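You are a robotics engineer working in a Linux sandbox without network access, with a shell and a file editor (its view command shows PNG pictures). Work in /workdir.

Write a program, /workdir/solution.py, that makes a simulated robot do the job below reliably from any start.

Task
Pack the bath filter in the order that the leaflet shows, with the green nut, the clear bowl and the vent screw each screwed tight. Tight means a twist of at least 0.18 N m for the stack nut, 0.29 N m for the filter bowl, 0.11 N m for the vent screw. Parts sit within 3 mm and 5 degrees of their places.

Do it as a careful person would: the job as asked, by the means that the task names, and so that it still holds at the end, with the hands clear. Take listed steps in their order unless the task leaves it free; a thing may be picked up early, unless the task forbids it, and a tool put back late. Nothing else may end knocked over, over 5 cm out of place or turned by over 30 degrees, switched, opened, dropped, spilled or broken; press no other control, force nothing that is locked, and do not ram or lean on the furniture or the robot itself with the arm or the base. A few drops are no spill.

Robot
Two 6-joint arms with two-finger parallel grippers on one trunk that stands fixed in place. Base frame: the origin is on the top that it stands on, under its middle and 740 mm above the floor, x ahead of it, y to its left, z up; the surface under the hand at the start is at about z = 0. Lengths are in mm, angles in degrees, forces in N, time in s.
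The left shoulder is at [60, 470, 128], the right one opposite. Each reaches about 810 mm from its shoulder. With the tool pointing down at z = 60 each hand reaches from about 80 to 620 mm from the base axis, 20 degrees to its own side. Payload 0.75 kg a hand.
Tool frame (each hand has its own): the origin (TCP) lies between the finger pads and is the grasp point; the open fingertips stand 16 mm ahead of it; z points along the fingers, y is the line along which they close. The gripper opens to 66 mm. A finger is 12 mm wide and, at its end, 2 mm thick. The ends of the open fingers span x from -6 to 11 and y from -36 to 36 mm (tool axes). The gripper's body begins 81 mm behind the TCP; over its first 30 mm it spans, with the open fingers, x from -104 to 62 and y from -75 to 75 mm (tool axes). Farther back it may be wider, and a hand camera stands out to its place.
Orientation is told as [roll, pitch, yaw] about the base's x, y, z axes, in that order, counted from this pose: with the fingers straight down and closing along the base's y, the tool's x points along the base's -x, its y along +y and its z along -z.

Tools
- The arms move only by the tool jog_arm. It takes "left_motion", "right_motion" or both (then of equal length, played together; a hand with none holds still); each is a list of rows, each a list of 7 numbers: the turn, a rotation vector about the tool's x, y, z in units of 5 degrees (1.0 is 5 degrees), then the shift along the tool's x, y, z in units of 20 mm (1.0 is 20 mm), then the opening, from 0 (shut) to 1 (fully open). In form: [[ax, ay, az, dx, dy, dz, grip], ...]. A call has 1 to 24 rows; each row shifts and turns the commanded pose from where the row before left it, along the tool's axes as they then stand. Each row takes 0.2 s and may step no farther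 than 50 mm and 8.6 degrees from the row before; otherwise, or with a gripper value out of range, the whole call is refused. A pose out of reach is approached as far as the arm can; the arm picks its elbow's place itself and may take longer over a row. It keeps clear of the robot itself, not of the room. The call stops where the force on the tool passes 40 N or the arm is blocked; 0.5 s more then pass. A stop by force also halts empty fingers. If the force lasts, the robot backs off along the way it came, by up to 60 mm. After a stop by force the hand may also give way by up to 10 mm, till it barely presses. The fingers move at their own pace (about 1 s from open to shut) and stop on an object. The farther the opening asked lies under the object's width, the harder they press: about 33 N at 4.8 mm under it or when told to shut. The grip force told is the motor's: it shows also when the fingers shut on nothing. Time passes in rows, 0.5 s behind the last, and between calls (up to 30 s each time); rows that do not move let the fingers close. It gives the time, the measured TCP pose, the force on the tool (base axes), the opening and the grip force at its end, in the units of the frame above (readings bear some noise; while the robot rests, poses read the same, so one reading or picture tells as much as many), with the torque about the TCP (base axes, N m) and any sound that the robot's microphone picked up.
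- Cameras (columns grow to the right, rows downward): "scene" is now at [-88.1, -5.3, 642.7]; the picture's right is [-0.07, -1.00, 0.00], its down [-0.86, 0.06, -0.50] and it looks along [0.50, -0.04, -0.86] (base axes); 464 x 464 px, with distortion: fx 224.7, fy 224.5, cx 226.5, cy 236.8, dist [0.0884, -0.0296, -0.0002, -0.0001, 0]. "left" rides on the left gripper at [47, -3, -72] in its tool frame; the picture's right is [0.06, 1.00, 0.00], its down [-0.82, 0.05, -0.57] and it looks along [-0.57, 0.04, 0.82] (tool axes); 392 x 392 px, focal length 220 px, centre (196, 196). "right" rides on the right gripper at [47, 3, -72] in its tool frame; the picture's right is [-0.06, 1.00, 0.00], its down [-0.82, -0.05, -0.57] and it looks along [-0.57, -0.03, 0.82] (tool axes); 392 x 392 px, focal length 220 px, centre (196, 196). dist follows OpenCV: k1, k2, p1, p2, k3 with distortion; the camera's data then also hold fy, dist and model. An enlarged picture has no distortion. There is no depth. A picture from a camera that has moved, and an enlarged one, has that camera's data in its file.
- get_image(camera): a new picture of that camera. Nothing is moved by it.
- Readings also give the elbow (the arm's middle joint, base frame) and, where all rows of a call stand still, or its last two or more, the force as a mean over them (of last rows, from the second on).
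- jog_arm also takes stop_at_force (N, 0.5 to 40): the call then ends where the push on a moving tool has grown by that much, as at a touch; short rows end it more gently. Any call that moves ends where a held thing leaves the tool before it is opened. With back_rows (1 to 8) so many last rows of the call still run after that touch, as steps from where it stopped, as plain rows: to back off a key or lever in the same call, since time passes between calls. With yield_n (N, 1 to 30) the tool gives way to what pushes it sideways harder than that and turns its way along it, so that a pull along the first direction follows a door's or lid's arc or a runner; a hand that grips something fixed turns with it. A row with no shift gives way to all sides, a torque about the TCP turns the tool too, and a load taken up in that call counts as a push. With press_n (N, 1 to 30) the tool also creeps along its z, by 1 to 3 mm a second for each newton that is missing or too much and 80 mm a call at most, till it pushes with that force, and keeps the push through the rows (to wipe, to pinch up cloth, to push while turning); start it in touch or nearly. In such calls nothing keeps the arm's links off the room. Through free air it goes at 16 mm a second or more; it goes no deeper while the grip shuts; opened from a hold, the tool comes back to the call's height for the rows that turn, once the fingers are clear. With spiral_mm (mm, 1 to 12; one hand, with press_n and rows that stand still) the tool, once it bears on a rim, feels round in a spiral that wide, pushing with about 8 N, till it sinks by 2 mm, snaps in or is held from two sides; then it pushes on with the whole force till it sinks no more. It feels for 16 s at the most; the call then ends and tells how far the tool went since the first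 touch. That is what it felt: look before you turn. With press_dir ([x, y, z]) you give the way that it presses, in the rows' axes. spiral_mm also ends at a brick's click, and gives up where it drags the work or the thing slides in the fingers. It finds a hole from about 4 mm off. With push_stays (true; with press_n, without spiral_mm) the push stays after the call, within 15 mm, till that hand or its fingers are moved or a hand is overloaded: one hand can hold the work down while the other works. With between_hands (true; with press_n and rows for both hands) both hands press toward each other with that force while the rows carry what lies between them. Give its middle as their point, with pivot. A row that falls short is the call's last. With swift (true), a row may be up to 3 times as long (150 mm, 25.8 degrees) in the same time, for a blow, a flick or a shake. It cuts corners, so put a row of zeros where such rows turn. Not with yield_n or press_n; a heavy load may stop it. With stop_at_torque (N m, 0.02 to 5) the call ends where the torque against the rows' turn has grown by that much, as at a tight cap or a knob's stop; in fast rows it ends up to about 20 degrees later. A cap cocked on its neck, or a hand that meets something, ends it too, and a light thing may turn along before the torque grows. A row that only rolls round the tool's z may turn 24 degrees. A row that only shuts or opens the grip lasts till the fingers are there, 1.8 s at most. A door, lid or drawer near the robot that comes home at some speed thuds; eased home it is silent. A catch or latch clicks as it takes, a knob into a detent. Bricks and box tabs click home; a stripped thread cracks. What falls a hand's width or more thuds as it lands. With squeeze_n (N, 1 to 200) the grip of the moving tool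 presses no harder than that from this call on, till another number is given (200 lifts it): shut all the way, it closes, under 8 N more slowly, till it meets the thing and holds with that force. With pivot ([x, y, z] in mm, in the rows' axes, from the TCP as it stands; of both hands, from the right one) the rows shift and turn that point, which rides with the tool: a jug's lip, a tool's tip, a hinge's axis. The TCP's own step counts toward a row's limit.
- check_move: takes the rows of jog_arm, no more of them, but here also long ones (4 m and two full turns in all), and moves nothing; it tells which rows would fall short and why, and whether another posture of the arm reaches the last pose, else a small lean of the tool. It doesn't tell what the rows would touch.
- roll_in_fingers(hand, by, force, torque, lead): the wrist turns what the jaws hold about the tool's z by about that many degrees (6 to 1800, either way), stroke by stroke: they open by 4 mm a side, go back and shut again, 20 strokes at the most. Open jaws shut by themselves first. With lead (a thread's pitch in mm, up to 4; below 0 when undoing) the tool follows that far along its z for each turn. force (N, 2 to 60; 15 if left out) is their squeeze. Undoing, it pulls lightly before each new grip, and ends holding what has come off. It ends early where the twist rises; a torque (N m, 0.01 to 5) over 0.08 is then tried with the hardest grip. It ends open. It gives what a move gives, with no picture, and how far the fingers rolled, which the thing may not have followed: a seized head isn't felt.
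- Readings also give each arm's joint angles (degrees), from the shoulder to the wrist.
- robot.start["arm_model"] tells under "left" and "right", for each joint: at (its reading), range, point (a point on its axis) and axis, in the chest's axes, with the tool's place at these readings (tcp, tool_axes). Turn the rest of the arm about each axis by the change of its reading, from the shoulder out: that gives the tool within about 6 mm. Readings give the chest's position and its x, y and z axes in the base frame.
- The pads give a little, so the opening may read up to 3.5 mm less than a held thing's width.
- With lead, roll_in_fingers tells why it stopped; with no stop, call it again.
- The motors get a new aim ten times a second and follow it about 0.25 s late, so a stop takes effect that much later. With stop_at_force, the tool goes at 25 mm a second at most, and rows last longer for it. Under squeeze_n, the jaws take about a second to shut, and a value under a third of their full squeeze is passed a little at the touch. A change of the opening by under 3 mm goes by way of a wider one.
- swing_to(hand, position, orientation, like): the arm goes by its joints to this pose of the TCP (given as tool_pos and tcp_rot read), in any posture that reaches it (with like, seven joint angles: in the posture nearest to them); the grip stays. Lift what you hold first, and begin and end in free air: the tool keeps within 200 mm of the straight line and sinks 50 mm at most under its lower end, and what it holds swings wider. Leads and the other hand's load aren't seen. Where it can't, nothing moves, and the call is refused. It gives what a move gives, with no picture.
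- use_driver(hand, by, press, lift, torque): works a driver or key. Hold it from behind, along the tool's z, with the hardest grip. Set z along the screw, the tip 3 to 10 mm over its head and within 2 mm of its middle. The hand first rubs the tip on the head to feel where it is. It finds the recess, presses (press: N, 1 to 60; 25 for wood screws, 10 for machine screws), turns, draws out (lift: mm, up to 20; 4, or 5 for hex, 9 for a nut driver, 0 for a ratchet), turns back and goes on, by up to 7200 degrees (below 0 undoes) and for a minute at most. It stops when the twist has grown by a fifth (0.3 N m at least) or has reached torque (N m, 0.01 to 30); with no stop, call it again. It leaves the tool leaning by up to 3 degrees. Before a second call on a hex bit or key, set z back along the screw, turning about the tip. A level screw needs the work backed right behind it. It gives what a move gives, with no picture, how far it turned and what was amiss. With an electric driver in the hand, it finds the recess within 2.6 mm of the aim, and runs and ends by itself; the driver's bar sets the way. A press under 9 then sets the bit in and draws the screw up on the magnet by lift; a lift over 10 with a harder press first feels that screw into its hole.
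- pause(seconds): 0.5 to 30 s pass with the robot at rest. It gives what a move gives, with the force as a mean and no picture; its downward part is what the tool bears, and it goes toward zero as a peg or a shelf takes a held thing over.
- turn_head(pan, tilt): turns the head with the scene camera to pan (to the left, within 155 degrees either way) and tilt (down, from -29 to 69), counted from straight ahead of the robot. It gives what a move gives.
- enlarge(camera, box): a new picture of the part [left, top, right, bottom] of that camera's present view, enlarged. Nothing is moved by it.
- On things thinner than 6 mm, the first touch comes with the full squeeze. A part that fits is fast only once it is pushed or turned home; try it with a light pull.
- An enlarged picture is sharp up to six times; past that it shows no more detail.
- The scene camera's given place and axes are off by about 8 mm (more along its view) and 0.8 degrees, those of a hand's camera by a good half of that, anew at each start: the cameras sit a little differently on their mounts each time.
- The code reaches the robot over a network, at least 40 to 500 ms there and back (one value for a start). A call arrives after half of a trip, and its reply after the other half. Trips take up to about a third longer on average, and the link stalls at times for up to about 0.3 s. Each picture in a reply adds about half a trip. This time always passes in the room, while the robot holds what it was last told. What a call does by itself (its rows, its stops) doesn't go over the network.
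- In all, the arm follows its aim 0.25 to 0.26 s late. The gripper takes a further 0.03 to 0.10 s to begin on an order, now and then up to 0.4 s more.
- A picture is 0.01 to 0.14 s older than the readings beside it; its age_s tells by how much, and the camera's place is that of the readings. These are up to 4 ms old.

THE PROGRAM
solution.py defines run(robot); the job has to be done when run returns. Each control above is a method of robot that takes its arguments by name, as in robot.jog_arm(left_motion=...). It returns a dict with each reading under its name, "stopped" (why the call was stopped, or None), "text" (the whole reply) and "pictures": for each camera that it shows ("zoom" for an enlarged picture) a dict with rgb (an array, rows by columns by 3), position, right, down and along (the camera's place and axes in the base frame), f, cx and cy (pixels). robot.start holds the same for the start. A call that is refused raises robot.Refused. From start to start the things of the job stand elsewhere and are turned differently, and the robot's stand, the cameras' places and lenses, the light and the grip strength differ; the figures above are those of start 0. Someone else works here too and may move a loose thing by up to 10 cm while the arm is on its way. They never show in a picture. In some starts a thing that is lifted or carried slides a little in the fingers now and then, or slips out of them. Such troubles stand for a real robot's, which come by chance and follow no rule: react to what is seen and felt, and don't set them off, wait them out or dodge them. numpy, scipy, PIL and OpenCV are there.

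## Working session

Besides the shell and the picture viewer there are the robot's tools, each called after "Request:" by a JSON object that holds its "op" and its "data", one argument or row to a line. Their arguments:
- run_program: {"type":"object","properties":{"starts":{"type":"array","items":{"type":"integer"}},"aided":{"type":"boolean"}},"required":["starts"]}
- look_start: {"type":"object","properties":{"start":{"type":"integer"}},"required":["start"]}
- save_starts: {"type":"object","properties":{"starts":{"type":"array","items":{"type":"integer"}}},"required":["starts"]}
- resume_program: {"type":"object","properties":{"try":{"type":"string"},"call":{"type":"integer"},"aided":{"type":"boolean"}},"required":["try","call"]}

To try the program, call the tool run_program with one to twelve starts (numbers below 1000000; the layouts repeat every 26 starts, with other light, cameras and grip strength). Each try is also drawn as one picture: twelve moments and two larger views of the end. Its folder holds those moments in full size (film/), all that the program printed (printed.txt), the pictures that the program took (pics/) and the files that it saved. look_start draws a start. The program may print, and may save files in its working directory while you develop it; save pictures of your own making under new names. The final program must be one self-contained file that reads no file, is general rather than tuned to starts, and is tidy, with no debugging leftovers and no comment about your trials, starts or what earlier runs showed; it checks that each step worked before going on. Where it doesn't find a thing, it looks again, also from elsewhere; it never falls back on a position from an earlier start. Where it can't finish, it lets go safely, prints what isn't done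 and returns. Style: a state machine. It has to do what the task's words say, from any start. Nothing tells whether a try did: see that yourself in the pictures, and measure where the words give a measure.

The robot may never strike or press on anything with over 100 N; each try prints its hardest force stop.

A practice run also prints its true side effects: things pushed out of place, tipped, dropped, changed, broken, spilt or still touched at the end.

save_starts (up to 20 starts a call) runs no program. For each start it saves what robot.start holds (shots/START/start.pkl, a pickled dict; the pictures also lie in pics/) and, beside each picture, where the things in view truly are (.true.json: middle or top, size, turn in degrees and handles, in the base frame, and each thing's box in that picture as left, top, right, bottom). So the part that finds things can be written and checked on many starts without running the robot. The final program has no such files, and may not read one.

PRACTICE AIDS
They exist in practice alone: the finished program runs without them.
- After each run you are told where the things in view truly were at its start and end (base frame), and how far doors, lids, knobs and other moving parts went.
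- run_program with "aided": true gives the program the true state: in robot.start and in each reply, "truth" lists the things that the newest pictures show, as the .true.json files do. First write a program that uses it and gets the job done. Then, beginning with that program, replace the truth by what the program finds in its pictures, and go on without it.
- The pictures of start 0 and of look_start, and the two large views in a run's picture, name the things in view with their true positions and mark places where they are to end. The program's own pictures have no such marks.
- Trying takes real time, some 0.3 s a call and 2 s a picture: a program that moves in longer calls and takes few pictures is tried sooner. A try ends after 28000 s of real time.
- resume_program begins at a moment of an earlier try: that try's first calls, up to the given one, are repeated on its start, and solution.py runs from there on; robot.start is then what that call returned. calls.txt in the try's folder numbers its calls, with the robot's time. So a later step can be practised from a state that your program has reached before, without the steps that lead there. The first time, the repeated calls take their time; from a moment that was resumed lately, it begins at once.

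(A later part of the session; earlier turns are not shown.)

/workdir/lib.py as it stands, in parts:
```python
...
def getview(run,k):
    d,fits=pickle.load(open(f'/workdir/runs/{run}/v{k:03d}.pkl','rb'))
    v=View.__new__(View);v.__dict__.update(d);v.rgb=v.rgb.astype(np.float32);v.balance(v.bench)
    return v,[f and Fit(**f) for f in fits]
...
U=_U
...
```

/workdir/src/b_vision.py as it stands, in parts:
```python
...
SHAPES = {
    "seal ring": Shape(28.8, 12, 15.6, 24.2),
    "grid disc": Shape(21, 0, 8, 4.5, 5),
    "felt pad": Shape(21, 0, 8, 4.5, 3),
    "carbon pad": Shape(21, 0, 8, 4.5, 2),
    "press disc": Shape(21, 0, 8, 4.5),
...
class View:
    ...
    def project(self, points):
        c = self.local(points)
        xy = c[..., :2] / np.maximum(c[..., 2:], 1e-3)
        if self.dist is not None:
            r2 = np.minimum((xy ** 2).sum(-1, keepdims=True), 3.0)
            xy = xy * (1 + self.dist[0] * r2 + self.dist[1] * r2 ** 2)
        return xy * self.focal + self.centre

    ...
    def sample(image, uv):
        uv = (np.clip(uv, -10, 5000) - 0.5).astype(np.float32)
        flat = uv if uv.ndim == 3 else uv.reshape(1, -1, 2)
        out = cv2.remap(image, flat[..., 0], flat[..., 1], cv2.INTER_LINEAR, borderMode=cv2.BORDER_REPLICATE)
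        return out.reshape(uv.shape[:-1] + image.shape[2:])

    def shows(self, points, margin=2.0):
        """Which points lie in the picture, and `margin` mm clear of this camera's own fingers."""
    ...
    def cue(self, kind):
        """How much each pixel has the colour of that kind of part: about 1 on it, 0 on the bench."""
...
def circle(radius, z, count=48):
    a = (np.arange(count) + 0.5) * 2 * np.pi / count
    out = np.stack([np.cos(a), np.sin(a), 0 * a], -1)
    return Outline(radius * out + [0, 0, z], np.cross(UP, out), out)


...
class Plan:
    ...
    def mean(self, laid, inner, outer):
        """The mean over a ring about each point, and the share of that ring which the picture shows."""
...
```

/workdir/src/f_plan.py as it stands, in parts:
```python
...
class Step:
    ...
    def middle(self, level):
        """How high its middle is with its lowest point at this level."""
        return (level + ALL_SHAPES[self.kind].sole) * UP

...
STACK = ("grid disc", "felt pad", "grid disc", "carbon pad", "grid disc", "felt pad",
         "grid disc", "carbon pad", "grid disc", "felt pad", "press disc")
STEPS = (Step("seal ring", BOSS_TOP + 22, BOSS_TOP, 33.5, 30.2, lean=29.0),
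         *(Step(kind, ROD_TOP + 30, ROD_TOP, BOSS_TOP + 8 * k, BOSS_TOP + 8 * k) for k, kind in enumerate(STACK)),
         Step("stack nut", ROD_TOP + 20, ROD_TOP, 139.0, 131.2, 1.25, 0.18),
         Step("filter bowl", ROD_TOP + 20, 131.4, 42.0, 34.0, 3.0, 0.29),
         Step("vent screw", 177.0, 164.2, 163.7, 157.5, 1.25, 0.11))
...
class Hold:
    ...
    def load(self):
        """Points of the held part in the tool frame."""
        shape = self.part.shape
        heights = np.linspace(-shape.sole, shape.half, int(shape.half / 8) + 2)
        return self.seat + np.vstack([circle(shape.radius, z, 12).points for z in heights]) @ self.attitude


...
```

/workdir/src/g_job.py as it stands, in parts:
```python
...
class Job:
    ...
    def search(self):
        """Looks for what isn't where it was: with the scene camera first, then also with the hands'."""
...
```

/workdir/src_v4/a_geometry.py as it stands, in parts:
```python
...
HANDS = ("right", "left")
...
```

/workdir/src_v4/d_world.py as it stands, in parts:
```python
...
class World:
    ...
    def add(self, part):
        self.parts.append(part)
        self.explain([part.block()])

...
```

View /workdir/runs/040_start18/film.png

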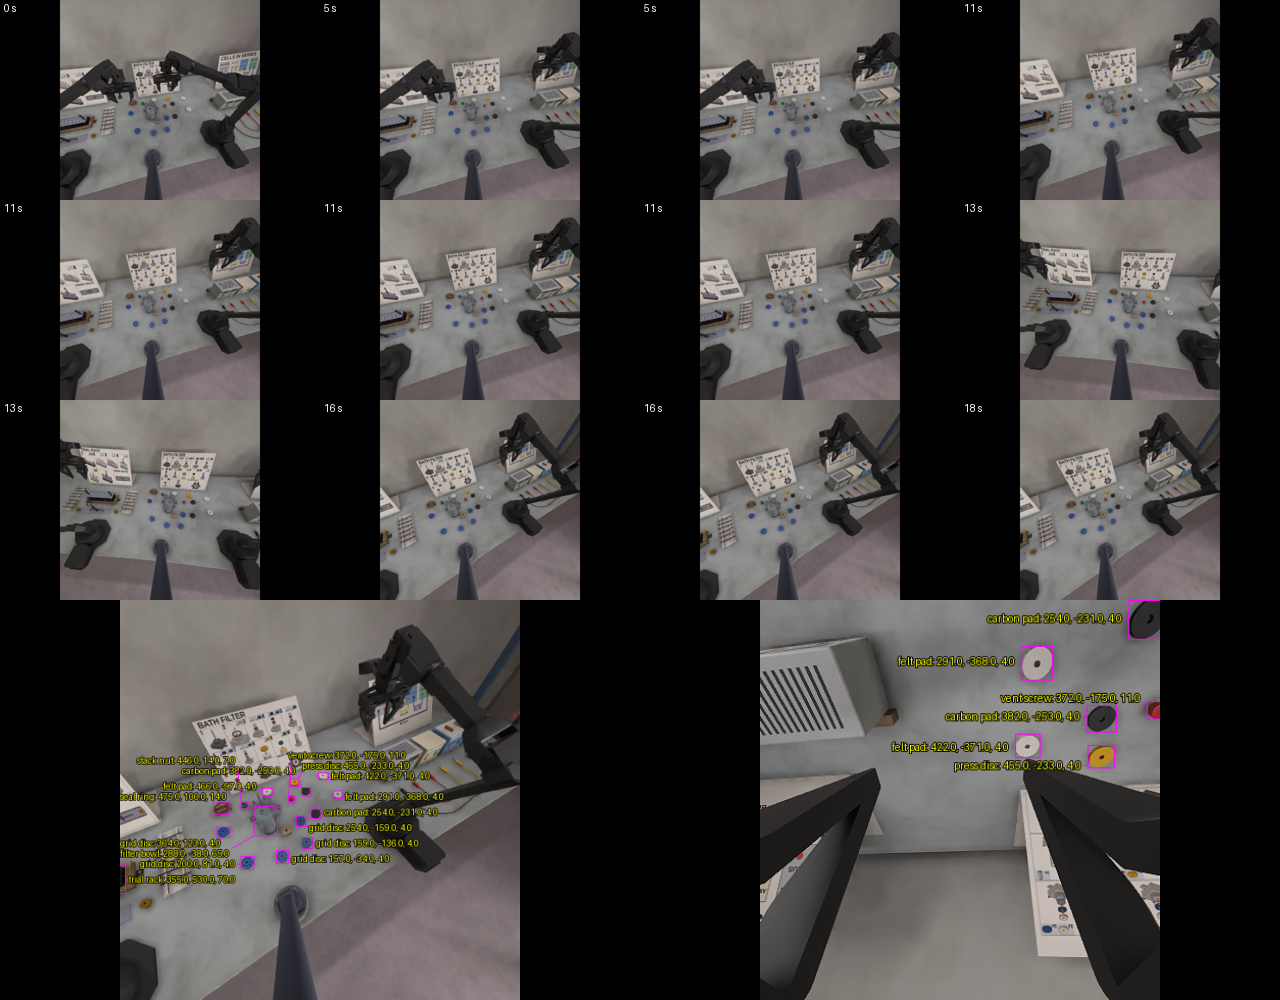

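```bash
cd /workdir && grep -n -A45 "== choose 6" runs/040_start12/log.txt | cut -c1-200 | head -90
```

```text
202: 238  431.1 == choose 6
203- 242    0.0 choose felt pad right [117.42 -71.65   4.  ] 8.00 81.80 24.00 False
204- 242    0.0 == approach 6
205- 244    0.0 look ([ 0.34 -0.75  0.02], 1.00, 0.98) () [v34]
206- 244    0.0 == grasp 6
207- 246    0.0 rod ([ 0.   -0.35 -0.17], 1.00, 0.88) [v35]
208- 247  448.5   sink [-1.7   0.07 -0.21]
209- 247  448.5   centre [-1.7   0.07 -0.21]
210- 247  448.5 force [-0.3  1.2  5.1]
211- 248  450.4 shut 40.80 [-1.   -1.51  0.33]
212- 249  452.1 == carry 6
213- 250  455.9 == align 6
214- 255    0.0   error right [-0.06  0.03  0.72]
215- 255    0.0   error left [-0.63 -0.33 -0.64]
216- 255    0.0 rod [v36]
217- 255    0.0 rod [v37]
218- 255    0.0 held 40.80 ([-0.99 -0.61  0.29], 1.33, 0.73, 0.75)
219- 255    0.0 == insert 6
220- 257  465.1   sink [-0.19  0.99 -1.27]
221- 258  466.2   sink [ 0.02  0.6  -0.89]
222- 259  467.3   centre [0.59 0.67 0.32]
223- 260  468.4   centre [-0.44  1.03 -0.26]
224- 261  469.5   centre [1.11 1.12 0.54]
225- 262  470.5   centre [ 0.15  0.64 -0.14]
226- 263  471.6   centre [ 0.2   0.55 -0.14]
227- 265  474.6 entered [1.04 0.2  6.98]
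228- 265  474.6 == lower 6
229- 266  476.0   sink [0.09 0.34 0.65]
230- 267  478.0   sink [ 0.38 -0.19 -1.24]
231- 268  479.1   sink [ 0.62 -0.44 -0.46]
232- 268  479.1 == release 6
233- 271  482.9 == inspect 6
234- 272    0.0 placed [v38]
235- 272    0.0 placed ([-0.56 -0.21  0.29], 0.00, 1.00, 0.38)
236- 273  484.9 == lost 6
237- 273  484.9 LOST 53.80 [295.54 -26.44 170.05]
238- 275  487.0 == search 6
239- 285    0.0 search ((grid, [421.  25.]), (grid, [219. 213.]), (felt, [ 157. -240.]), (carb, [ 283. -324.]), (pres, [375. -85.]), (stac, [333. 121.]), (vent, [ 111. -134.]), (filt, [ 396. -174.])) 
240: 285    0.0 == choose 6
241- 285    0.0 choose felt pad right [ 156.9 -239.6    4. ] 7.67 87.19 24.00 False
242- 285    0.0 == approach 6
243- 287    0.0 look ([ 0.45 -0.78  0.19], 1.00, 1.00) () [v40]
244- 287    0.0 == grasp 6
245- 289    0.0 rod ([ 0.07 -0.36  0.01], 1.00, 0.85) [v41]
246- 290  511.3   sink [-2.57  1.06 -0.85]
247- 291  512.3   sink [-1.84  0.34 -0.06]
248- 291  512.3   centre [-1.84  0.34 -0.06]
249- 291  512.3 force [ 0.4 -2.9  3.7]
250- 292  514.2 shut 38.20 [-0.28 -2.95 -0.41]
251- 293  515.9 == carry 6
252- 294  520.8 == align 6
253- 299    0.0   error right [-0.16  0.09 -0.09]
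254- 299    0.0   error left [-0.65 -0.35 -0.15]
255- 299    0.0 rod [v42]
256- 299    0.0 rod [v43]
257- 299    0.0 held 37.90 ([-1.51 -0.14  0.02], 0.40, 0.71, 0.87)
258- 299    0.0 == insert 6
259- 301  530.2   sink [ 0.71 -0.25 -0.99]
260- 302  531.3   sink [ 2.45 -0.56  1.19]
261- 302  531.3   centre [ 2.45 -0.56  1.19]
262- 303  532.5   centre [-0.11  1.18  0.81]
263- 304  533.5   centre [-0.08  1.66  0.74]
264- 305  534.5   centre [0.03 0.82 0.84]
265- 306  535.5   centre [0.14 0.42 0.74]
266- 307  537.3 entered [0.05 0.16 3.35]
267- 307  537.3 == lower 6
268- 308  538.8   sink [ 0.31 -0.16 -0.71]
269- 309  540.9   sink [-0.55  0.62 -7.43]
270- 311  543.1   sink [ 0.34 -0.63 -7.15]
271- 313  545.4   sink [-1.37  1.76 -7.31]
272- 315  547.6   sink [ 0.53 -0.13 -7.26]
273- 317  550.0   sink [-2.44 -0.01 -7.17]
274- 319  552.3   sink [-0.35  1.03 -7.12]
275- 321  554.6   sink [-1.8  -1.33 -7.58]
276- 322  555.6 == release 6
277- 325  559.5 == inspect 6
278- 326    0.0 placed [v44]
279- 326    0.0 placed ([-0.23  0.    1.1 ], 0.00, 1.00, 0.31)
280- 327  561.5 == lost 6
281- 327  561.5 LOST 54.00 [294.41 -25.96 181.73]
282- 329  563.6 == search 6
283- 339    0.0 search ((grid, [421.  25.]), (grid, [219. 213.]), (carb, [ 283. -324.]), (pres, [375. -85.]), (stac, [333. 121.]), (vent, [ 111. -134.]), (filt, [ 396. -174.])) [v45]
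284: 339    0.0 == choose 6
285- 339    0.0 == search 6
286- 384  671.8 search ((grid, [421.  25.]), (grid, [219. 213.]), (carb, [ 283. -324.]), (pres, [375. -85.]), (stac, [333. 121.]), (vent, [ 111. -134.]), (filt, [ 395. -173.])) [v46]
287: 384  671.8 == choose 6
288- 384  671.8 == search 6
289- 429  771.0 search ((grid, [421.  25.]), (grid, [219. 213.]), (carb, [ 283. -324.]), (pres, [375. -85.]), (stac, [333. 121.]), (vent, [ 111. -134.]), (filt, [ 395. -173.])) [v47]
290: 429  771.0 == choose 6
291- 429  771.0 == search 6
```

```bash
cd /workdir && cat vv.py; python3 vv.py 3 420 040_start12:38,44,33 040_start6:34,35,36 ; grep -n -A40 "== choose 13" runs/040_start17/log.txt | cut -c1-200 | head -60
```

```text
import sys,cv2,numpy as np
# usage: vv.py cols size run:k,k,k ...
cols,size=int(sys.argv[1]),int(sys.argv[2]);ims=[]
for a in sys.argv[3:]:
    r,ks=a.split(':');r=r if '_' in r else r
    for k in ks.split(','):
        im=cv2.imread(f'/workdir/runs/{r}/v{int(k):03d}.jpg');ims.append(cv2.resize(im,(size,size),interpolation=cv2.INTER_AREA))
out=np.zeros((size*-(-len(ims)//cols),size*cols,3),np.uint8)
for k,i in enumerate(ims): out[k//cols*size:k//cols*size+size,k%cols*size:k%cols*size+size]=i
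cv2.imwrite('/workdir/v/a.png',out)
717: 812 1284.8 == choose 13
718- 812 1284.8 choose filter bowl left [476.26  16.25  65.  ] 8.00 -47.47 24.00 True
719- 812 1284.8 == approach 13
720- 815    0.0 look ([ 3.09 -2.4  -2.97], 0.33, 1.00) () [v101]
721- 815    0.0 == grasp 13
722- 817    0.0 rod ([-1.05  1.14  0.42], 0.68, 0.62) [v102]
723- 818 1297.4   sink [0.08 1.25 1.86]
724- 818 1297.4   centre [0.08 1.25 1.86]
725- 818 1297.4 force [ 2.7 -3.2  4.9]
726- 819 1299.0 shut 53.60 [0.86 0.58 2.36]
727- 820 1300.5 == set_aside 13
728- 820 1300.5 aside [477.04  16.28  65.  ] -47.41
729- 823 1305.3   sink [ 0.46 -0.38  1.5 ]
730: 826 1310.0 == choose 13
731- 826 1310.0 choose filter bowl left [477.    16.87  65.  ] 8.00 -47.38 24.00 True
732- 826 1310.0 == approach 13
733- 828    0.0 look ([ 2.49 -2.26 -3.09], 0.32, 1.00) () [v103]
734- 828    0.0 == grasp 13
735- 830    0.0 rod ([-1.08  1.56  0.86], 0.58, 0.76) [v104]
736- 831 1316.2   sink [-0.27  0.45 -0.14]
737- 831 1316.2   centre [-0.27  0.45 -0.14]
738- 831 1316.2 force [ 1.  -0.9  4.3]
739- 832 1317.7 shut 53.60 [0.1  0.7  0.66]
740- 833 1319.1 == set_aside 13
741- 833 1319.1 aside [477.46  17.2   65.  ] -47.32
742- 836 1323.8   sink [ 0.46  2.44 -0.39]
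743: 839 1328.3 == choose 13
744- 839 1328.3 choose filter bowl left [475.36  15.89  65.  ] 8.00 -47.55 24.00 True
745- 839 1328.3 == approach 13
746- 841    0.0 look ([ 1.5  -2.83 -3.15], 0.33, 0.96) () [v105]
747- 841    0.0 == grasp 13
748- 843    0.0 rod ([-0.89  1.8   0.87], 0.67, 0.78) [v106]
749- 844 1334.3   sink [-0.27 -0.18 -1.41]
750- 845 1335.4   sink [ 0.89 -0.33 -0.39]
751- 845 1335.4   centre [ 0.89 -0.33 -0.39]
752- 845 1335.4 force [ 7.9 -8.5  2.5]
753- 846 1336.9 shut 53.60 [ 0.36 -0.63  0.5 ]
754- 847 1338.4 == set_aside 13
755- 847 1338.4 aside [475.05  15.91  65.  ] -47.57
756- 850 1343.1   sink [ 0.1  -0.04 -0.32]
757: 853 1347.5 == choose 13
758- 853 1347.5 choose filter bowl left [475.02  16.01  65.  ] 8.00 -47.57 24.00 True
759- 853 1347.5 == approach 13
760- 855    0.0 look ([ 2.92 -3.56 -3.29], 0.32, 1.00) () [v107]
761- 855    0.0 == grasp 13
762- 857    0.0 rod ([-0.53  0.41 -0.27], 0.72, 0.54) [v108]
763- 858 1353.5   sink [ 0.37 -0.06 -3.31]
764- 859 1354.4   sink [ 1.43 -0.25 -0.87]
765- 860 1355.2   centre [ 2.05 -0.5  -0.66]
766- 861 1356.1   centre [ 1.14  0.1  -0.8 ]
767- 861 1356.1 force [ 1.7 -1.4 -1.9]
768- 862 1357.8 shut 53.60 [-0.22 -0.   -1.53]
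769- 863 1359.3 == set_aside 13
770- 863 1359.3 aside [475.63  14.85  65.  ] -47.60
771- 866 1363.9   sink [-0.26  0.86 -1.33]
772- 867 1364.9   sink [ 0.27  0.91 -1.12]
773: 871 1370.0 == choose 13
774- 871 1370.0 choose filter bowl left [474.68  14.64  65.  ] 8.00 -47.68 24.00 True
775- 871 1370.0 == approach 13
776- 873    0.0 look ([ 4.1  -2.67 -3.19], 0.32, 1.00) () [v109]
```

View /workdir/v/a.png

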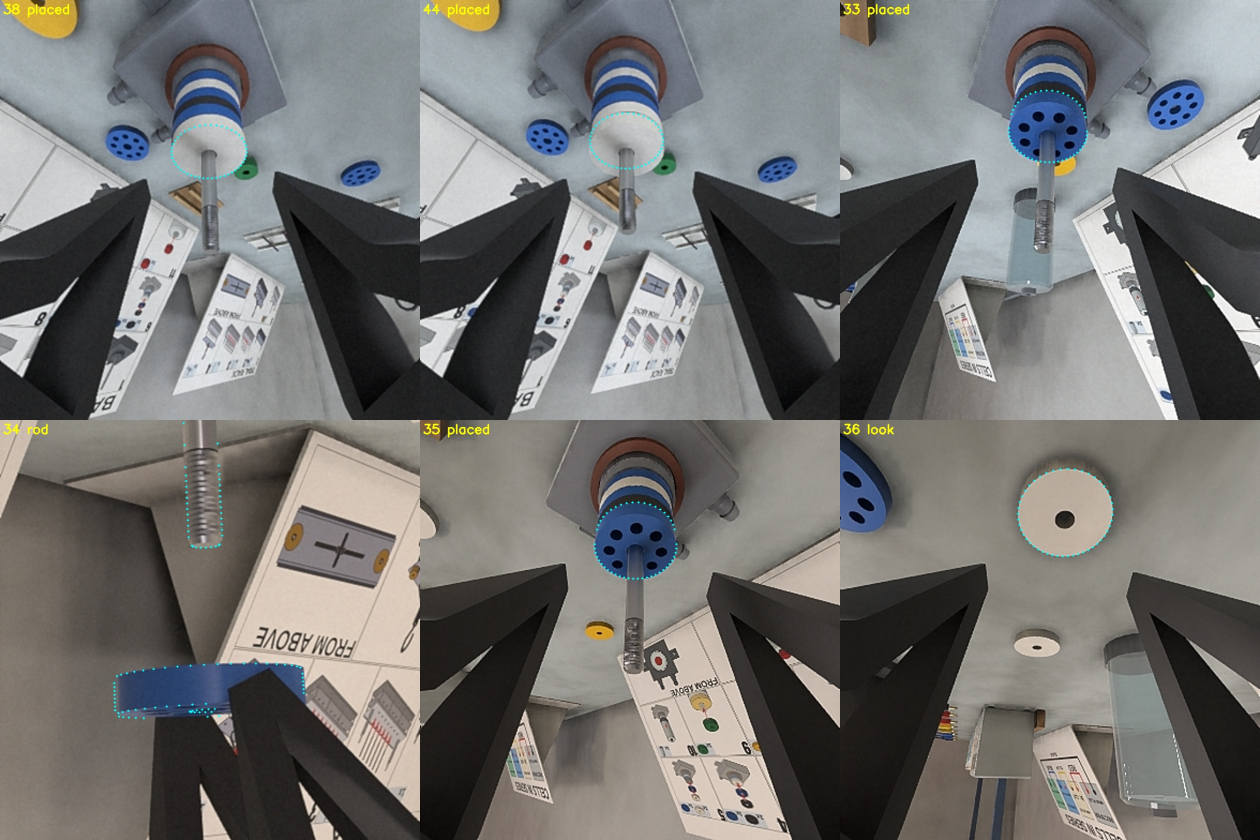

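```bash
cd /workdir && awk '$1>=470 && $1<=720' runs/040_start17/log.txt | grep -E "held|error|entered|started|pull|choose" | cut -c1-170 | head -90
```

```text
 479    0.0   error right [ 0.29 -0.28  1.3 ]
 479    0.0   error left [-0.78 -0.46  1.13]
 479    0.0 held 26.60 ([0.86 0.61 0.63], 1.37, 0.59, 0.59)
 485  723.2 entered [-1.27 -0.07 -1.13]
 488  730.5   pull 8.25 [-10.3 -13.3  -6.6]
 488  730.5 started 149.77 -1.36 [-5.23 -3.87 -9.62] False 0.01
 495    0.0   error right [ 0.07 -0.07  1.3 ]
 495    0.0   error left [-0.55 -0.32  1.52]
 495    0.0 held 26.30 ([ 0.36  0.56 -0.74], 0.42, 0.59, 0.76)
 504  747.0 entered [-2.59  1.22 -0.42]
 507  754.4   pull 7.55 [ -8.3 -12.4  -6.3]
 507  754.4 started 149.83 -0.73 [-9.72 -3.85 -8.28] False -0.00
 514    0.0   error right [ 0.11 -0.11  0.99]
 514    0.0   error left [-0.81 -0.48  1.75]
 514    0.0 held 24.80 ([ 3.5  -0.31  1.18], 0.41, 0.63, 0.59)
 524  772.3 entered [-3.33  1.39 -1.44]
 527  779.6   pull 8.04 [ -9.2 -12.   -6.7]
 527  779.6 started 149.49 -1.39 [-7.41 -0.08 -9.35] False -0.02
 534    0.0   error right [-0.07  0.07  0.36]
 534    0.0   error left [-0.79 -0.47  1.66]
 534    0.0 held 24.80 ([ 0.38  0.36 -0.75], 0.99, 0.65, 0.78)
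 542  795.2 entered [-3.31  0.04 -0.56]
 545  802.8   pull 8.64 [-10.4 -13.4  -7.2]
 545  802.8 started 150.00 -0.31 [-4.72  1.32 -8.88] False -0.03
 552    0.0   error right [ 0.26 -0.24  1.  ]
 552    0.0   error left [-0.88 -0.51  1.88]
 552    0.0 held 24.80 ([-0.1  -0.11 -0.23], 0.69, 0.65, 0.66)
 561  819.4 entered [-3.06 -0.11 -0.29]
 564  826.9   pull 7.04 [-10.  -12.7  -7.3]
 564  826.9 started 149.47 -0.26 [-4.05 -1.01 -7.23] False -0.00
 571    0.0   error right [-0.09  0.08  0.62]
 571    0.0   error left [-0.82 -0.48  1.79]
 571    0.0 held 24.80 ([-0.73  0.74  1.57], 1.89, 0.64, 0.60)
 581  844.3 entered [-3.26  0.05 -1.73]
 584  851.9   pull 7.75 [ -9.1 -14.2  -7.3]
 584  851.9 started 149.81 -1.83 [-6.25  0.91 -9.51] False 0.01
 591    0.0   error right [-0.09  0.08  1.4 ]
 591    0.0   error left [-0.81 -0.48  1.71]
 591    0.0 held 24.80 ([ 0.67  0.   -1.51], 0.78, 0.68, 0.67)
 598  866.8 entered [-3.14  0.3  -0.26]
 601  874.3   pull 6.25 [ -9.  -13.1  -7.2]
 601  874.3 started 149.66 -0.01 [-3.3   1.12 -6.2 ] False 0.00
 608    0.0   error right [-0.15  0.13  0.98]
 608    0.0   error left [-0.81 -0.47  1.73]
 608    0.0 held 24.80 ([-0.47  0.16  0.59], 1.28, 0.65, 0.59)
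 618  891.5 entered [-4.01 -0.34 -3.18]
 621  899.0   pull 9.23 [-12.7 -16.6  -7.8]
 621  899.0 started 149.89 -1.39 [ -6.17  -1.59 -10.54] False 0.01
 628    0.0   error right None
 628    0.0   error left [-0.81 -0.48  1.72]
 628    0.0 held 24.80 ([ 0.09  0.32 -0.3 ], 0.10, 0.65, 0.73)
 634  913.0 entered [-3.84  0.33 -0.79]
 637  920.5   pull 10.14 [-11.7 -17.   -7.5]
 637  920.5 started 150.01 -1.16 [ -7.75  -2.38 -11.22] False -0.01
 644    0.0   error right [ 0.06 -0.06  1.39]
 644    0.0   error left [-0.81 -0.48  1.85]
 644    0.0 held 24.80 ([-0.33  0.06 -0.22], 1.12, 0.64, 0.69)
 654  937.6 entered [-3.11  0.47 -0.64]
 657  944.9   pull 5.75 [ -9.3 -12.9  -6.2]
 657  944.9 started 150.17 -0.55 [-3.97  2.02 -6.24] False -0.01
 664    0.0   error right [-0.19  0.17  0.72]
 664    0.0   error left [-0.77 -0.45  2.04]
 664    0.0 held 24.80 ([ 0.09  0.54 -0.46], 0.84, 0.67, 0.63)
 671  959.5 entered [-3.78  0.25 -0.17]
 674  966.8   pull 3.86 [ -7.7 -11.8  -5.2]
 674  966.8 started 150.37 0.05 [-4.3   0.41 -3.75] False 0.02
 681    0.0   error right [ 0.26 -0.22  1.06]
 681    0.0   error left [-0.82 -0.48  1.79]
 681    0.0 held 24.80 ([-0.97 -0.15  1.19], 1.94, 0.64, 0.60)
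 687  981.0 entered [-3.44  0.14 -1.21]
 690  988.3   pull 8.43 [-2.5 -3.4 -0.4]
 690  988.3 started 150.10 -1.14 [-7.93 -0.03 -9.5 ] False 0.02
 697    0.0   error right [ 0.09 -0.09  0.93]
 697    0.0   error left [-0.81 -0.48  1.7 ]
 697    0.0 held 24.80 ([-0.07  0.55 -0.79], 0.36, 0.63, 0.76)
 705 1004.0 entered [-3.71 -0.1  -1.07]
 707 1010.3 started 149.77 7.94 [ 0.14 -0.16  7.94] True 0.02
```

```bash
cd /workdir && cat > t17.py <<'EOF'
from lib import *
import re
def face(view, kind, centre):
    pts = centre + np.vstack([circle(r, SHAPES[kind].half, 24).points for r in (8, 13, 18)])
    pts = pts[view.shows(pts)]
    return {k: np.median(view.sample(view.cue(k), view.project(pts))) for k in set(STACK)}
from collections import defaultdict
pos=defaultdict(list);neg=defaultdict(list)
for d in sorted(glob.glob('/workdir/runs/037*')+glob.glob('/workdir/runs/040*')):
    run=d.split('/')[-1];step=0;head=None;seen=set()
    for l in open(d+'/log.txt'):
        w=l.split()
        m=re.search(r'misfit .* head \[(.*?)\]',l)
        if m: head=np.array([float(x) for x in m.group(1).split()])
        if len(w)>4 and w[2]=='==': step=int(w[4])
        if len(w)>3 and w[2]=='placed' and w[3].startswith('[v') and step not in seen:
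            seen.add(step)
            v,f=getview(run,int(w[3][2:-1]))
            st=STEPS[step];c=face(v,st.kind,head+st.middle(st.seat))
            pos[st.kind].append((c[st.kind],max(x for k,x in c.items() if k!=st.kind)))
            if step<11:
                nx=STEPS[step+1];c=face(v,nx.kind,head+nx.middle(nx.seat));neg[nx.kind].append((c[nx.kind],max(c,key=c.get)==nx.kind))
for k in pos:
    a=np.array(pos[k]);n=np.array(neg[k]);print(k,len(a),'own',np.percentile(a[:,0],[0,5,50,100]),'other',np.percentile(a[:,1],[0,50,95,100]),'margin',(a[:,0]-a[:,1]).min(),'absent',np.percentile(n[:,0],[0,50,95,100]),n[:,1].sum())
EOF
python3 t17.py
```

```text
grid disc 86 own [1.13 1.18 1.26 1.32] other [-1.04 -0.85 -0.65 -0.57] margin 1.744051 absent [-0.11 -0.08  0.01  0.02] 0.0
felt pad 51 own [-0.06  0.02  0.24  0.43] other [-0.08 -0.07 -0.06 -0.06] margin 0.0010447651 absent [-1.5 -1.5 -1.5 -1.5] 0.0
carbon pad 34 own [1.08 1.09 1.13 1.17] other [-0.02  0.    0.02  0.03] margin 1.0671226 absent [-0.42 -0.2  -0.12  0.01] 0.0
press disc 16 own [1.03 1.04 1.08 1.14] other [-0.31 -0.23 -0.13 -0.13] margin 1.2004968 absent [-0.08 -0.07 -0.06 -0.06] 0.0
```

```bash
cd /workdir && awk '$1>=526 && $1<=565' runs/040_start17/log.txt | cut -c1-150 | grep -v rod; awk '$1>=535 && $1<=547' runs/040_start17/replies.txt | sed -e 's/right_//g' -e 's/tcp_rot.*force=\[\(.*\)\] moment.*joint/F \1/' | cut -c1-200; python3 - <<'EOF'
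from lib import *
for f in sorted(glob.glob('/workdir/runs/040_start17/s0[45]*_insert.pkl')):
    j,_,n=U(open(f,'rb')).load(); a=j.hold.arm
    print(n,a.hand,a.trim.round(2).tolist(),a.q.round(1),j.hold.lean)
EOF
```

```text
 527  779.6   pull 8.04 [ -9.2 -12.   -6.7]
 527  779.6 started 149.49 -1.39 [-7.41 -0.08 -9.35] False -0.02
 529  784.9 == align 12
 534    0.0   error right [-0.07  0.07  0.36]
 534    0.0   error left [-0.79 -0.47  1.66]
 534    0.0 held 24.80 ([ 0.38  0.36 -0.75], 0.99, 0.65, 0.78)
 534    0.0 == insert 12
 535  788.5   sink [-3.71  1.21 -1.17]
 536  789.4   sink [-3.93  1.31 -1.67]
 537  790.2   centre [-3.79  1.29 -1.77]
 538  791.1   centre [-1.54  0.23 -2.05]
 539  791.9   centre [-1.14 -0.11 -2.24]
 540  792.8   centre [-0.9  -0.08 -2.34]
 541  793.6   centre [-0.41  0.17 -2.33]
 542  795.2 entered [-3.31  0.04 -0.56]
 542  795.2 == start_thread 12
 545  802.8   pull 8.64 [-10.4 -13.4  -7.2]
 545  802.8 started 150.00 -0.31 [-4.72  1.32 -8.88] False -0.03
 547  808.2 == align 12
 552    0.0   error right [ 0.26 -0.24  1.  ]
 552    0.0   error left [-0.88 -0.51  1.88]
 552    0.0 held 24.80 ([-0.1  -0.11 -0.23], 0.69, 0.65, 0.66)
 552    0.0 == insert 12
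 553  811.9   sink [-3.25  0.71 -2.01]
 554  812.7   sink [-3.62  0.81 -1.12]
 555  813.5   centre [-3.92  0.86 -2.52]
 556  814.3   centre [-2.31  0.49 -2.3 ]
 557  815.2   centre [-1.64 -0.04 -2.39]
 558  816.1   centre [-1.47 -0.06 -2.49]
 559  816.9   centre [ 1.51  0.67 -2.75]
 561  819.4 entered [-3.06 -0.11 -0.29]
 561  819.4 == start_thread 12
 564  826.9   pull 7.04 [-10.  -12.7  -7.3]
 564  826.9 started 149.47 -0.26 [-4.05 -1.01 -7.23] False -0.00
535 jog_arm {'motion': 3} tool_pos=[364.2, -50.6, 175.1] F 14.7, 21.7, 6.5 angles=[54.2, 33.7, 0.0, 50.5, -0.4, 94.8, -0.1]
536 jog_arm {'motion': 1} tool_pos=[364.4, -50.5, 175.6] F -8.8, -13.2, -6.4 angles=[54.2, 33.6, 0.0, 50.5, -0.4, 94.7, -0.1]
537 jog_arm {'motion': 1} tool_pos=[364.3, -50.6, 175.7] F -10.2, -13.6, -6.0 angles=[54.2, 33.6, 0.0, 50.5, -0.4, 94.7, -0.1]
538 jog_arm {'motion': 1} tool_pos=[362.2, -51.7, 176.0] F -8.0, -10.0, -7.6 angles=[54.3, 33.7, 0.0, 50.4, -0.4, 95.4, 0.0]
539 jog_arm {'motion': 1} tool_pos=[361.7, -51.8, 176.2] F -4.5, -6.8, -2.9 angles=[54.4, 33.7, 0.0, 50.4, -0.4, 95.6, 0.1]
540 jog_arm {'motion': 1} tool_pos=[361.6, -52.0, 176.3] F -2.6, -2.5, -1.4 angles=[54.4, 33.7, 0.0, 50.4, -0.4, 95.6, 0.1]
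541 jog_arm {'motion': 1} tool_pos=[361.5, -52.5, 176.3] F -6.2, -9.2, -4.2 angles=[54.3, 33.7, 0.0, 50.4, -0.5, 95.8, 0.2]
542 jog_arm {'motion': 5} tool_pos=[363.0, -50.2, 170.5] F 10.0, 14.2, 12.8 angles=[54.3, 33.6, 0.0, 51.6, -0.5, 93.9, 0.2]
543 jog_arm {'motion': 24, 'stop_at_torque': 0.3} tool_pos=[366.4, -48.6, 170.6] F 4.7, 5.2, 4.6 angles=[54.2, 32.7, 0.0, 53.1, -0.6, 91.4, 143.7]
544 jog_arm {'motion': 1, 'stop_at_torque': 0.3} tool_pos=[366.7, -48.3, 170.5] F 4.9, 5.6, 12.9 angles=[54.2, 32.7, 0.0, 53.2, -0.5, 91.2, 149.7]
545 jog_arm {'motion': 2} tool_pos=[369.2, -45.4, 179.2] F -10.4, -13.4, -7.2 angles=[54.2, 32.7, 0.0, 51.6, -0.6, 91.6, 150.0]
546 jog_arm {'motion': 1} tool_pos=[371.0, -43.2, 185.1] F -12.5, -17.4, -7.3 angles=[54.1, 33.5, 0.0, 49.0, -0.6, 93.0, 149.9]
547 jog_arm {'motion': 19} tool_pos=[372.2, -41.4, 190.9] F -4.4, -4.0, -1.4 angles=[54.1, 33.7, 0.0, 47.6, -0.5, 93.6, 0.3]
419 right [[-0.15, -0.62, 0.11, 0.18, -0.37, -0.6], [-0.1, -0.53, 0.52, 0.38, -0.04, -0.23]] [54.9 15.1 79.7 -1.4 61.3  0.7] 24.223237005721117
446 right [[-0.13, -0.69, 0.22, 0.15, -0.19, -0.45], [-0.1, -0.42, 0.49, 0.24, -0.15, -0.23]] [54.8 14.9 79.6 -1.6 60.9  1. ] 24.328592228725757
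479 right [[-0.17, -0.77, 0.34, -0.09, -0.54, -0.25], [0.08, -0.58, 0.78, 0.12, -0.15, 0.04]] [54.4 36.1 42.9 -1.  99.9  0.5] 1.10063806681648
495 right [[-0.1, -0.8, 0.58, -0.03, -0.62, -0.18], [0.06, -0.8, 0.77, 0.06, -0.41, 0.04]] [ 54.6  37.1  41.7  -1.  101.3   0.3] 0.4903681523558873
514 right [[-0.01, -0.8, 0.8, -0.03, -0.79, -0.11], [0.07, -0.8, 0.8, 0.09, -0.65, 0.04]] [ 54.4  36.3  43.   -0.9 100.3   0.3] 0.7376756454292624
534 right [[0.06, -0.8, 0.8, -0.03, -0.8, -0.06], [0.18, -0.8, 0.8, 0.01, -0.8, 0.03]] [ 54.5  36.2  43.5  -0.7 100.4   0.2] 0.4414791077749534
552 right [[0.09, -0.8, 0.8, 0.01, -0.8, 0.03], [0.19, -0.8, 0.8, -0.01, -0.8, 0.03]] [54.4 34.2 46.8 -0.6 98.1  0.2] 0.9907502460036902
571 right [[0.14, -0.8, 0.8, 0.01, -0.8, 0.08], [0.15, -0.8, 0.8, 0.05, -0.7, 0.03]] [54.1 33.4 47.3 -0.1 97.3  0.1] 0.39858158828235923
591 right [[0.15, -0.8, 0.8, -0.0, -0.8, 0.08], [0.16, -0.8, 0.8, 0.04, -0.73, 0.18]] [54.7 34.8 45.8 -1.2 98.6  0.1] 0.531978407756236
```

```bash
cd /workdir && for d in runs/037* runs/040*; do echo -n "$(basename $d) "; awk '$3=="=="{st=$5} (st==12||st==14) && ($3=="entered"||$3=="started"||$3=="pull"){ $1="";$2=""; printf "%s |", $0} $3=="=="&&$4=="choose"&&$5==14{printf "\n      "}' $d/log.txt | tr -s ' ' | cut -c1-330; echo; done
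```

```text
037_start0  entered [ 0.35 -0.34 6.37] | started 149.78 10.83 [ 0.62 0.26 10.83] True 0.05 |
 entered [0.19 0.31 1.99] | started 149.73 2.50 [1.27 0.19 2.4 ] True 0.02 |

037_start1 
037_start11  entered [-0.07 -0.21 5.83] | started 149.78 9.62 [ 0.12 -0.65 9.62] True 0.03 |
 entered [0.03 0.06 1.75] | started 149.88 2.10 [ 0.3 -0.27 2.12] True -0.02 |

037_start14  entered [ 0.39 -0.53 5.09] | started 149.47 9.16 [-0.54 -0.03 9.16] True 0.05 |
 entered [ 0.41 -0.69 0.63] | started 149.52 0.63 [-0.12 0.52 0.66] True -0.01 |

037_start2  entered [ 0.83 -0.29 8.99] | started 149.50 9.58 [1.18 0.35 9.58] True 0.05 |
 
 entered [ 0.23 -0.41 1.48] | started 149.93 2.19 [1.12 0.78 2.16] True -0.01 |

037_start22  entered [0.74 0.33 6.84] | started 149.49 10.23 [-0.09 -0.56 10.23] True 0.06 |
 entered [0. 0.45 2.04] | started 150.05 2.30 [-0.65 0.22 2.3 ] True 0.02 |

037_start3  entered [ 0.45 -0.39 8.11] | started 149.89 8.78 [ 0.03 -0.44 8.78] True 0.05 |
 entered [-0.24 -0.95 1.41] | started 86.09 1.61 [ 0.26 -0.84 1.72] True 0.02 |

037_start8  entered [ 0.24 -0.36 7.95] | started 149.61 8.55 [0.03 1.91 8.55] True 0.03 |
 entered [ 0.02 -0.68 2.1 ] | started 150.12 2.59 [-1.35 -1.28 2.74] True -0.07 |

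040_start1  entered [0.13 0.33 4.4 ] | started 149.78 8.53 [-1.35 -0.96 8.53] True 0.10 |
 entered [ 0.02 -0.26 1.81] | pull 0.11 [ -5.5 -7.7 -11.6] | pull 0.10 [ -7.7 -8.6 -14.2] | started 149.93 2.27 [-2.44 0.47 2.17] True -0.02 |

040_start10  entered [ 0.07 -0.76 9.65] | started 149.68 10.57 [-0.13 0.45 10.57] True 0.08 |
 
 entered [-0.13 -1.03 2.23] | pull -0.01 [2.5 2.8 1.8] | pull 0.06 [-17.6 -24.3 -16. ] | started 150.25 2.67 [-0.58 0.38 2.63] True 0.03 |

040_start12 
040_start13  entered [ 0.15 -0.4 6.85] | started 149.69 10.38 [-0.13 -0.03 10.38] True 0.03 |
 
 entered [0.37 0.47 0.79] | pull 0.10 [-3.4 -5. -4.5] | pull 0.14 [-17.1 -24.4 -17. ] | started 149.83 1.54 [ 0.99 -0.45 1.39] True 0.00 |

040_start15  entered [0.64 0.02 6.72] | started 149.66 9.38 [-0.11 -1.25 9.38] True 0.09 |
 
 entered [-0.12 -0.14 0.53] | pull 0.08 [-6.3 -9.6 -7.3] | pull 0.14 [-18.9 -24.4 -18.7] | started 149.52 1.10 [-0.39 -1.01 0.95] True -0.02 |

040_start16  entered [0.26 0.11 6.11] | started 150.05 10.63 [ 0.92 -0.22 10.63] True 0.08 |
 
 entered [ 0.46 -0.46 2.63] | pull 0.10 [ -6.4 -7.9 -15.5] | pull 0.10 [ -7. -8.6 -15.8] | started 149.79 3.33 [1.06 0.27 3.23] True 0.02 |

040_start17  entered [-1.27 -0.07 -1.13] | pull 8.25 [-10.3 -13.3 -6.6] | started 149.77 -1.36 [-5.23 -3.87 -9.62] False 0.01 | entered [-2.59 1.22 -0.42] | pull 7.55 [ -8.3 -12.4 -6.3] | started 149.83 -0.73 [-9.72 -3.85 -8.28] False -0.00 | entered [-3.33 1.39 -1.44] | pull 8.04 [ -9.2 -12. -6.7] | started 149.49 -1.39 [-7.41 -0.08 -9.35]

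040_start18 
040_start4 
040_start6  entered [0.47 0.26 8.51] | started 149.42 10.66 [-0.9 -0.18 10.66] True 0.04 |
 entered [-0.4 -0.09 0.77] | pull 0.05 [ 0.3 2.7 -1.6] | pull 0.04 [ 7.2 11. 6.4] | started 150.42 0.58 [-0.04 -0.58 0.55] True 0.03 |

040_start7  entered [0.44 0.64 6.6 ] | started 150.14 9.77 [-0.2 -1.54 9.77] True 0.02 |
 entered [-0.49 0.37 0.22] | pull 0.10 [ -6.1 -8.8 -11. ] | pull 0.10 [-2.1 -3.8 -6.8] | started 149.69 0.24 [ 2.28 -2.72 0.14] True 0.02 |

040_start9  entered [ 0.17 -0.3 8.73] | started 149.41 10.61 [ 0.26 -0.07 10.61] True 0.06 |
 
 entered [-0.24 -0.19 2.99] | pull 0.10 [-15. -19.9 -17.9] | started 149.92 3.35 [0.53 0.05 3.24] True 0.01 |
```

```bash
cd /workdir && cat > t18.py <<'EOF'
from lib import *
for run in sys.argv[1:]:
    print(run); last={}
    for h in HANDS:
        out=[];seen=set()
        for f in sorted(glob.glob(f'/workdir/runs/{run}/s*_insert.pkl')):
            j,_,n=U(open(f,'rb')).load(); a=j.hold.arm
            if a.hand!=h or j.done in seen: continue
            seen.add(j.done)
            m=a.trim.mean(0); out.append('%d:(%.1f %.1f %.1f)'%(j.done,m[1],m[2],m[4]))
        print('  ',h,' '.join(out))
EOF
python3 t18.py 040_start17 040_start1 040_start6 040_start7 040_start9 040_start10 040_start13 040_start15 040_start16; grep -c swing_to runs/040_start17/replies.txt; grep swing_to runs/040_start17/replies.txt | cut -c1-60 | head
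```

```text
040_start17
   right 1:(-0.1 -0.0 0.0) 2:(-0.1 -0.0 0.1) 3:(-0.2 0.1 0.1) 4:(-0.1 -0.2 0.2) 8:(-0.4 0.0 0.2) 9:(-0.5 0.2 -0.0) 10:(-0.6 0.3 -0.2) 11:(-0.6 0.4 -0.2) 12:(-0.7 0.6 -0.3)
   left 0:(0.0 -0.1 0.1) 5:(-0.1 0.2 -0.2) 6:(-0.0 0.1 -0.2) 7:(-0.1 0.2 -0.2)
040_start1
   right 0:(0.0 0.0 -0.1) 1:(0.1 0.1 -0.1) 2:(0.1 -0.0 -0.0) 3:(0.1 -0.2 0.2) 4:(0.1 -0.0 -0.0) 5:(0.1 -0.1 -0.1) 6:(0.1 -0.0 -0.0) 7:(0.0 -0.1 0.1) 8:(0.1 -0.2 0.2) 9:(0.1 -0.2 0.2) 10:(-0.0 -0.1 0.2) 11:(-0.0 -0.1 0.1) 12:(-0.1 -0.2 0.2) 13:(-0.0 -0.1 0.1) 14:(0.1 -0.1 0.1)
   left 
040_start6
   right 1:(0.1 -0.1 0.0) 2:(0.1 0.0 0.0) 4:(0.0 -0.0 -0.0) 8:(0.1 -0.1 -0.0) 10:(-0.0 0.1 -0.1) 11:(-0.1 0.1 -0.1) 13:(0.0 0.1 -0.2) 14:(0.1 -0.1 -0.0)
   left 0:(0.0 -0.1 0.0) 3:(0.2 -0.3 0.1) 5:(0.3 -0.2 -0.0) 6:(0.4 -0.3 0.0) 7:(0.4 -0.1 -0.3) 9:(0.4 -0.2 -0.1) 12:(0.5 -0.3 -0.2)
040_start7
   right 1:(-0.1 -0.0 0.0) 2:(-0.0 -0.2 0.2) 3:(0.1 -0.3 0.2) 4:(-0.0 -0.3 0.2) 7:(0.0 -0.4 0.2) 8:(-0.1 -0.2 0.3) 9:(-0.1 -0.2 0.3) 10:(-0.2 -0.1 0.2) 11:(-0.2 -0.1 0.2) 12:(-0.2 -0.1 0.1) 13:(-0.1 0.1 -0.1) 14:(-0.0 -0.0 -0.1)
   left 0:(-0.1 0.2 0.0) 5:(-0.1 0.1 0.3) 6:(-0.4 0.3 0.1)
040_start9
   right 1:(-0.1 0.1 -0.0) 3:(-0.2 0.2 -0.1) 4:(-0.2 0.2 -0.0) 5:(-0.3 0.3 -0.2) 6:(-0.4 0.2 0.1) 7:(-0.2 0.1 0.0) 8:(-0.1 -0.0 0.1) 10:(-0.0 0.0 -0.0) 11:(-0.1 0.2 -0.2) 12:(-0.1 0.1 -0.0) 13:(0.0 -0.0 -0.0) 14:(0.2 -0.3 0.2)
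   left 0:(0.0 -0.1 -0.0) 2:(-0.1 0.0 -0.2) 9:(-0.1 0.0 -0.1)
040_start10
   right 2:(0.2 -0.2 0.0) 3:(0.4 -0.5 0.2) 4:(0.3 -0.4 0.0) 5:(0.4 -0.5 0.1) 6:(0.4 -0.4 0.1) 7:(0.4 -0.5 0.1) 8:(0.5 -0.5 0.1) 10:(0.6 -0.5 -0.0) 11:(0.6 -0.7 0.1) 12:(0.5 -0.5 0.1) 13:(0.3 -0.5 0.3) 14:(0.2 -0.3 0.1)
   left 0:(-0.0 0.0 -0.0) 1:(0.0 -0.0 -0.2) 9:(0.0 0.0 -0.2)
040_start13
   right 1:(0.0 0.1 -0.2) 3:(-0.1 0.3 -0.2) 6:(-0.1 0.2 -0.1) 8:(-0.1 0.3 -0.4) 9:(-0.2 0.4 -0.2) 11:(-0.2 0.3 -0.2) 12:(-0.3 0.4 -0.2) 13:(-0.0 0.2 -0.4) 14:(0.1 -0.1 -0.1)
   left 0:(-0.1 0.3 -0.3) 2:(-0.0 0.4 -0.5) 4:(-0.3 0.6 -0.5) 5:(-0.1 0.7 -0.6) 7:(-0.1 0.5 -0.5) 10:(-0.4 0.6 -0.6)
040_start15
   right 1:(0.0 -0.1 -0.0) 2:(0.1 0.1 -0.2) 3:(0.2 -0.1 -0.2) 4:(0.2 -0.0 -0.1) 6:(0.2 -0.0 -0.1) 8:(0.1 -0.1 -0.1) 9:(0.2 -0.1 0.1) 10:(0.3 -0.2 0.1) 11:(0.3 -0.2 -0.0) 12:(0.5 -0.3 0.1) 13:(0.2 -0.2 -0.0) 14:(0.1 0.1 -0.1)
   left 0:(0.2 -0.3 0.1) 5:(0.1 -0.1 -0.0) 7:(0.2 -0.1 -0.2)
040_start16
   right 0:(-0.0 0.0 -0.0) 1:(-0.1 -0.0 0.1) 2:(0.0 -0.2 0.1) 3:(-0.1 -0.1 0.1) 4:(-0.1 0.0 -0.0) 5:(-0.4 0.1 0.1) 6:(-0.2 0.0 0.1) 7:(-0.2 0.1 0.0) 8:(-0.2 0.1 0.2) 9:(-0.2 0.0 0.2) 10:(-0.2 0.1 0.2) 11:(-0.3 0.0 0.4) 12:(-0.4 0.1 0.4) 13:(-0.1 0.1 0.1) 14:(-0.0 -0.1 0.1)
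   left 
4
1 swing_to {'hand': 'right', 'position': [269.53252396888985
3 swing_to {'hand': 'left', 'position': [324.9130497899046, 
286 swing_to {'hand': 'left', 'position': [367.209116579882,
803 swing_to {'hand': 'right', 'position': [361.980754080123
```

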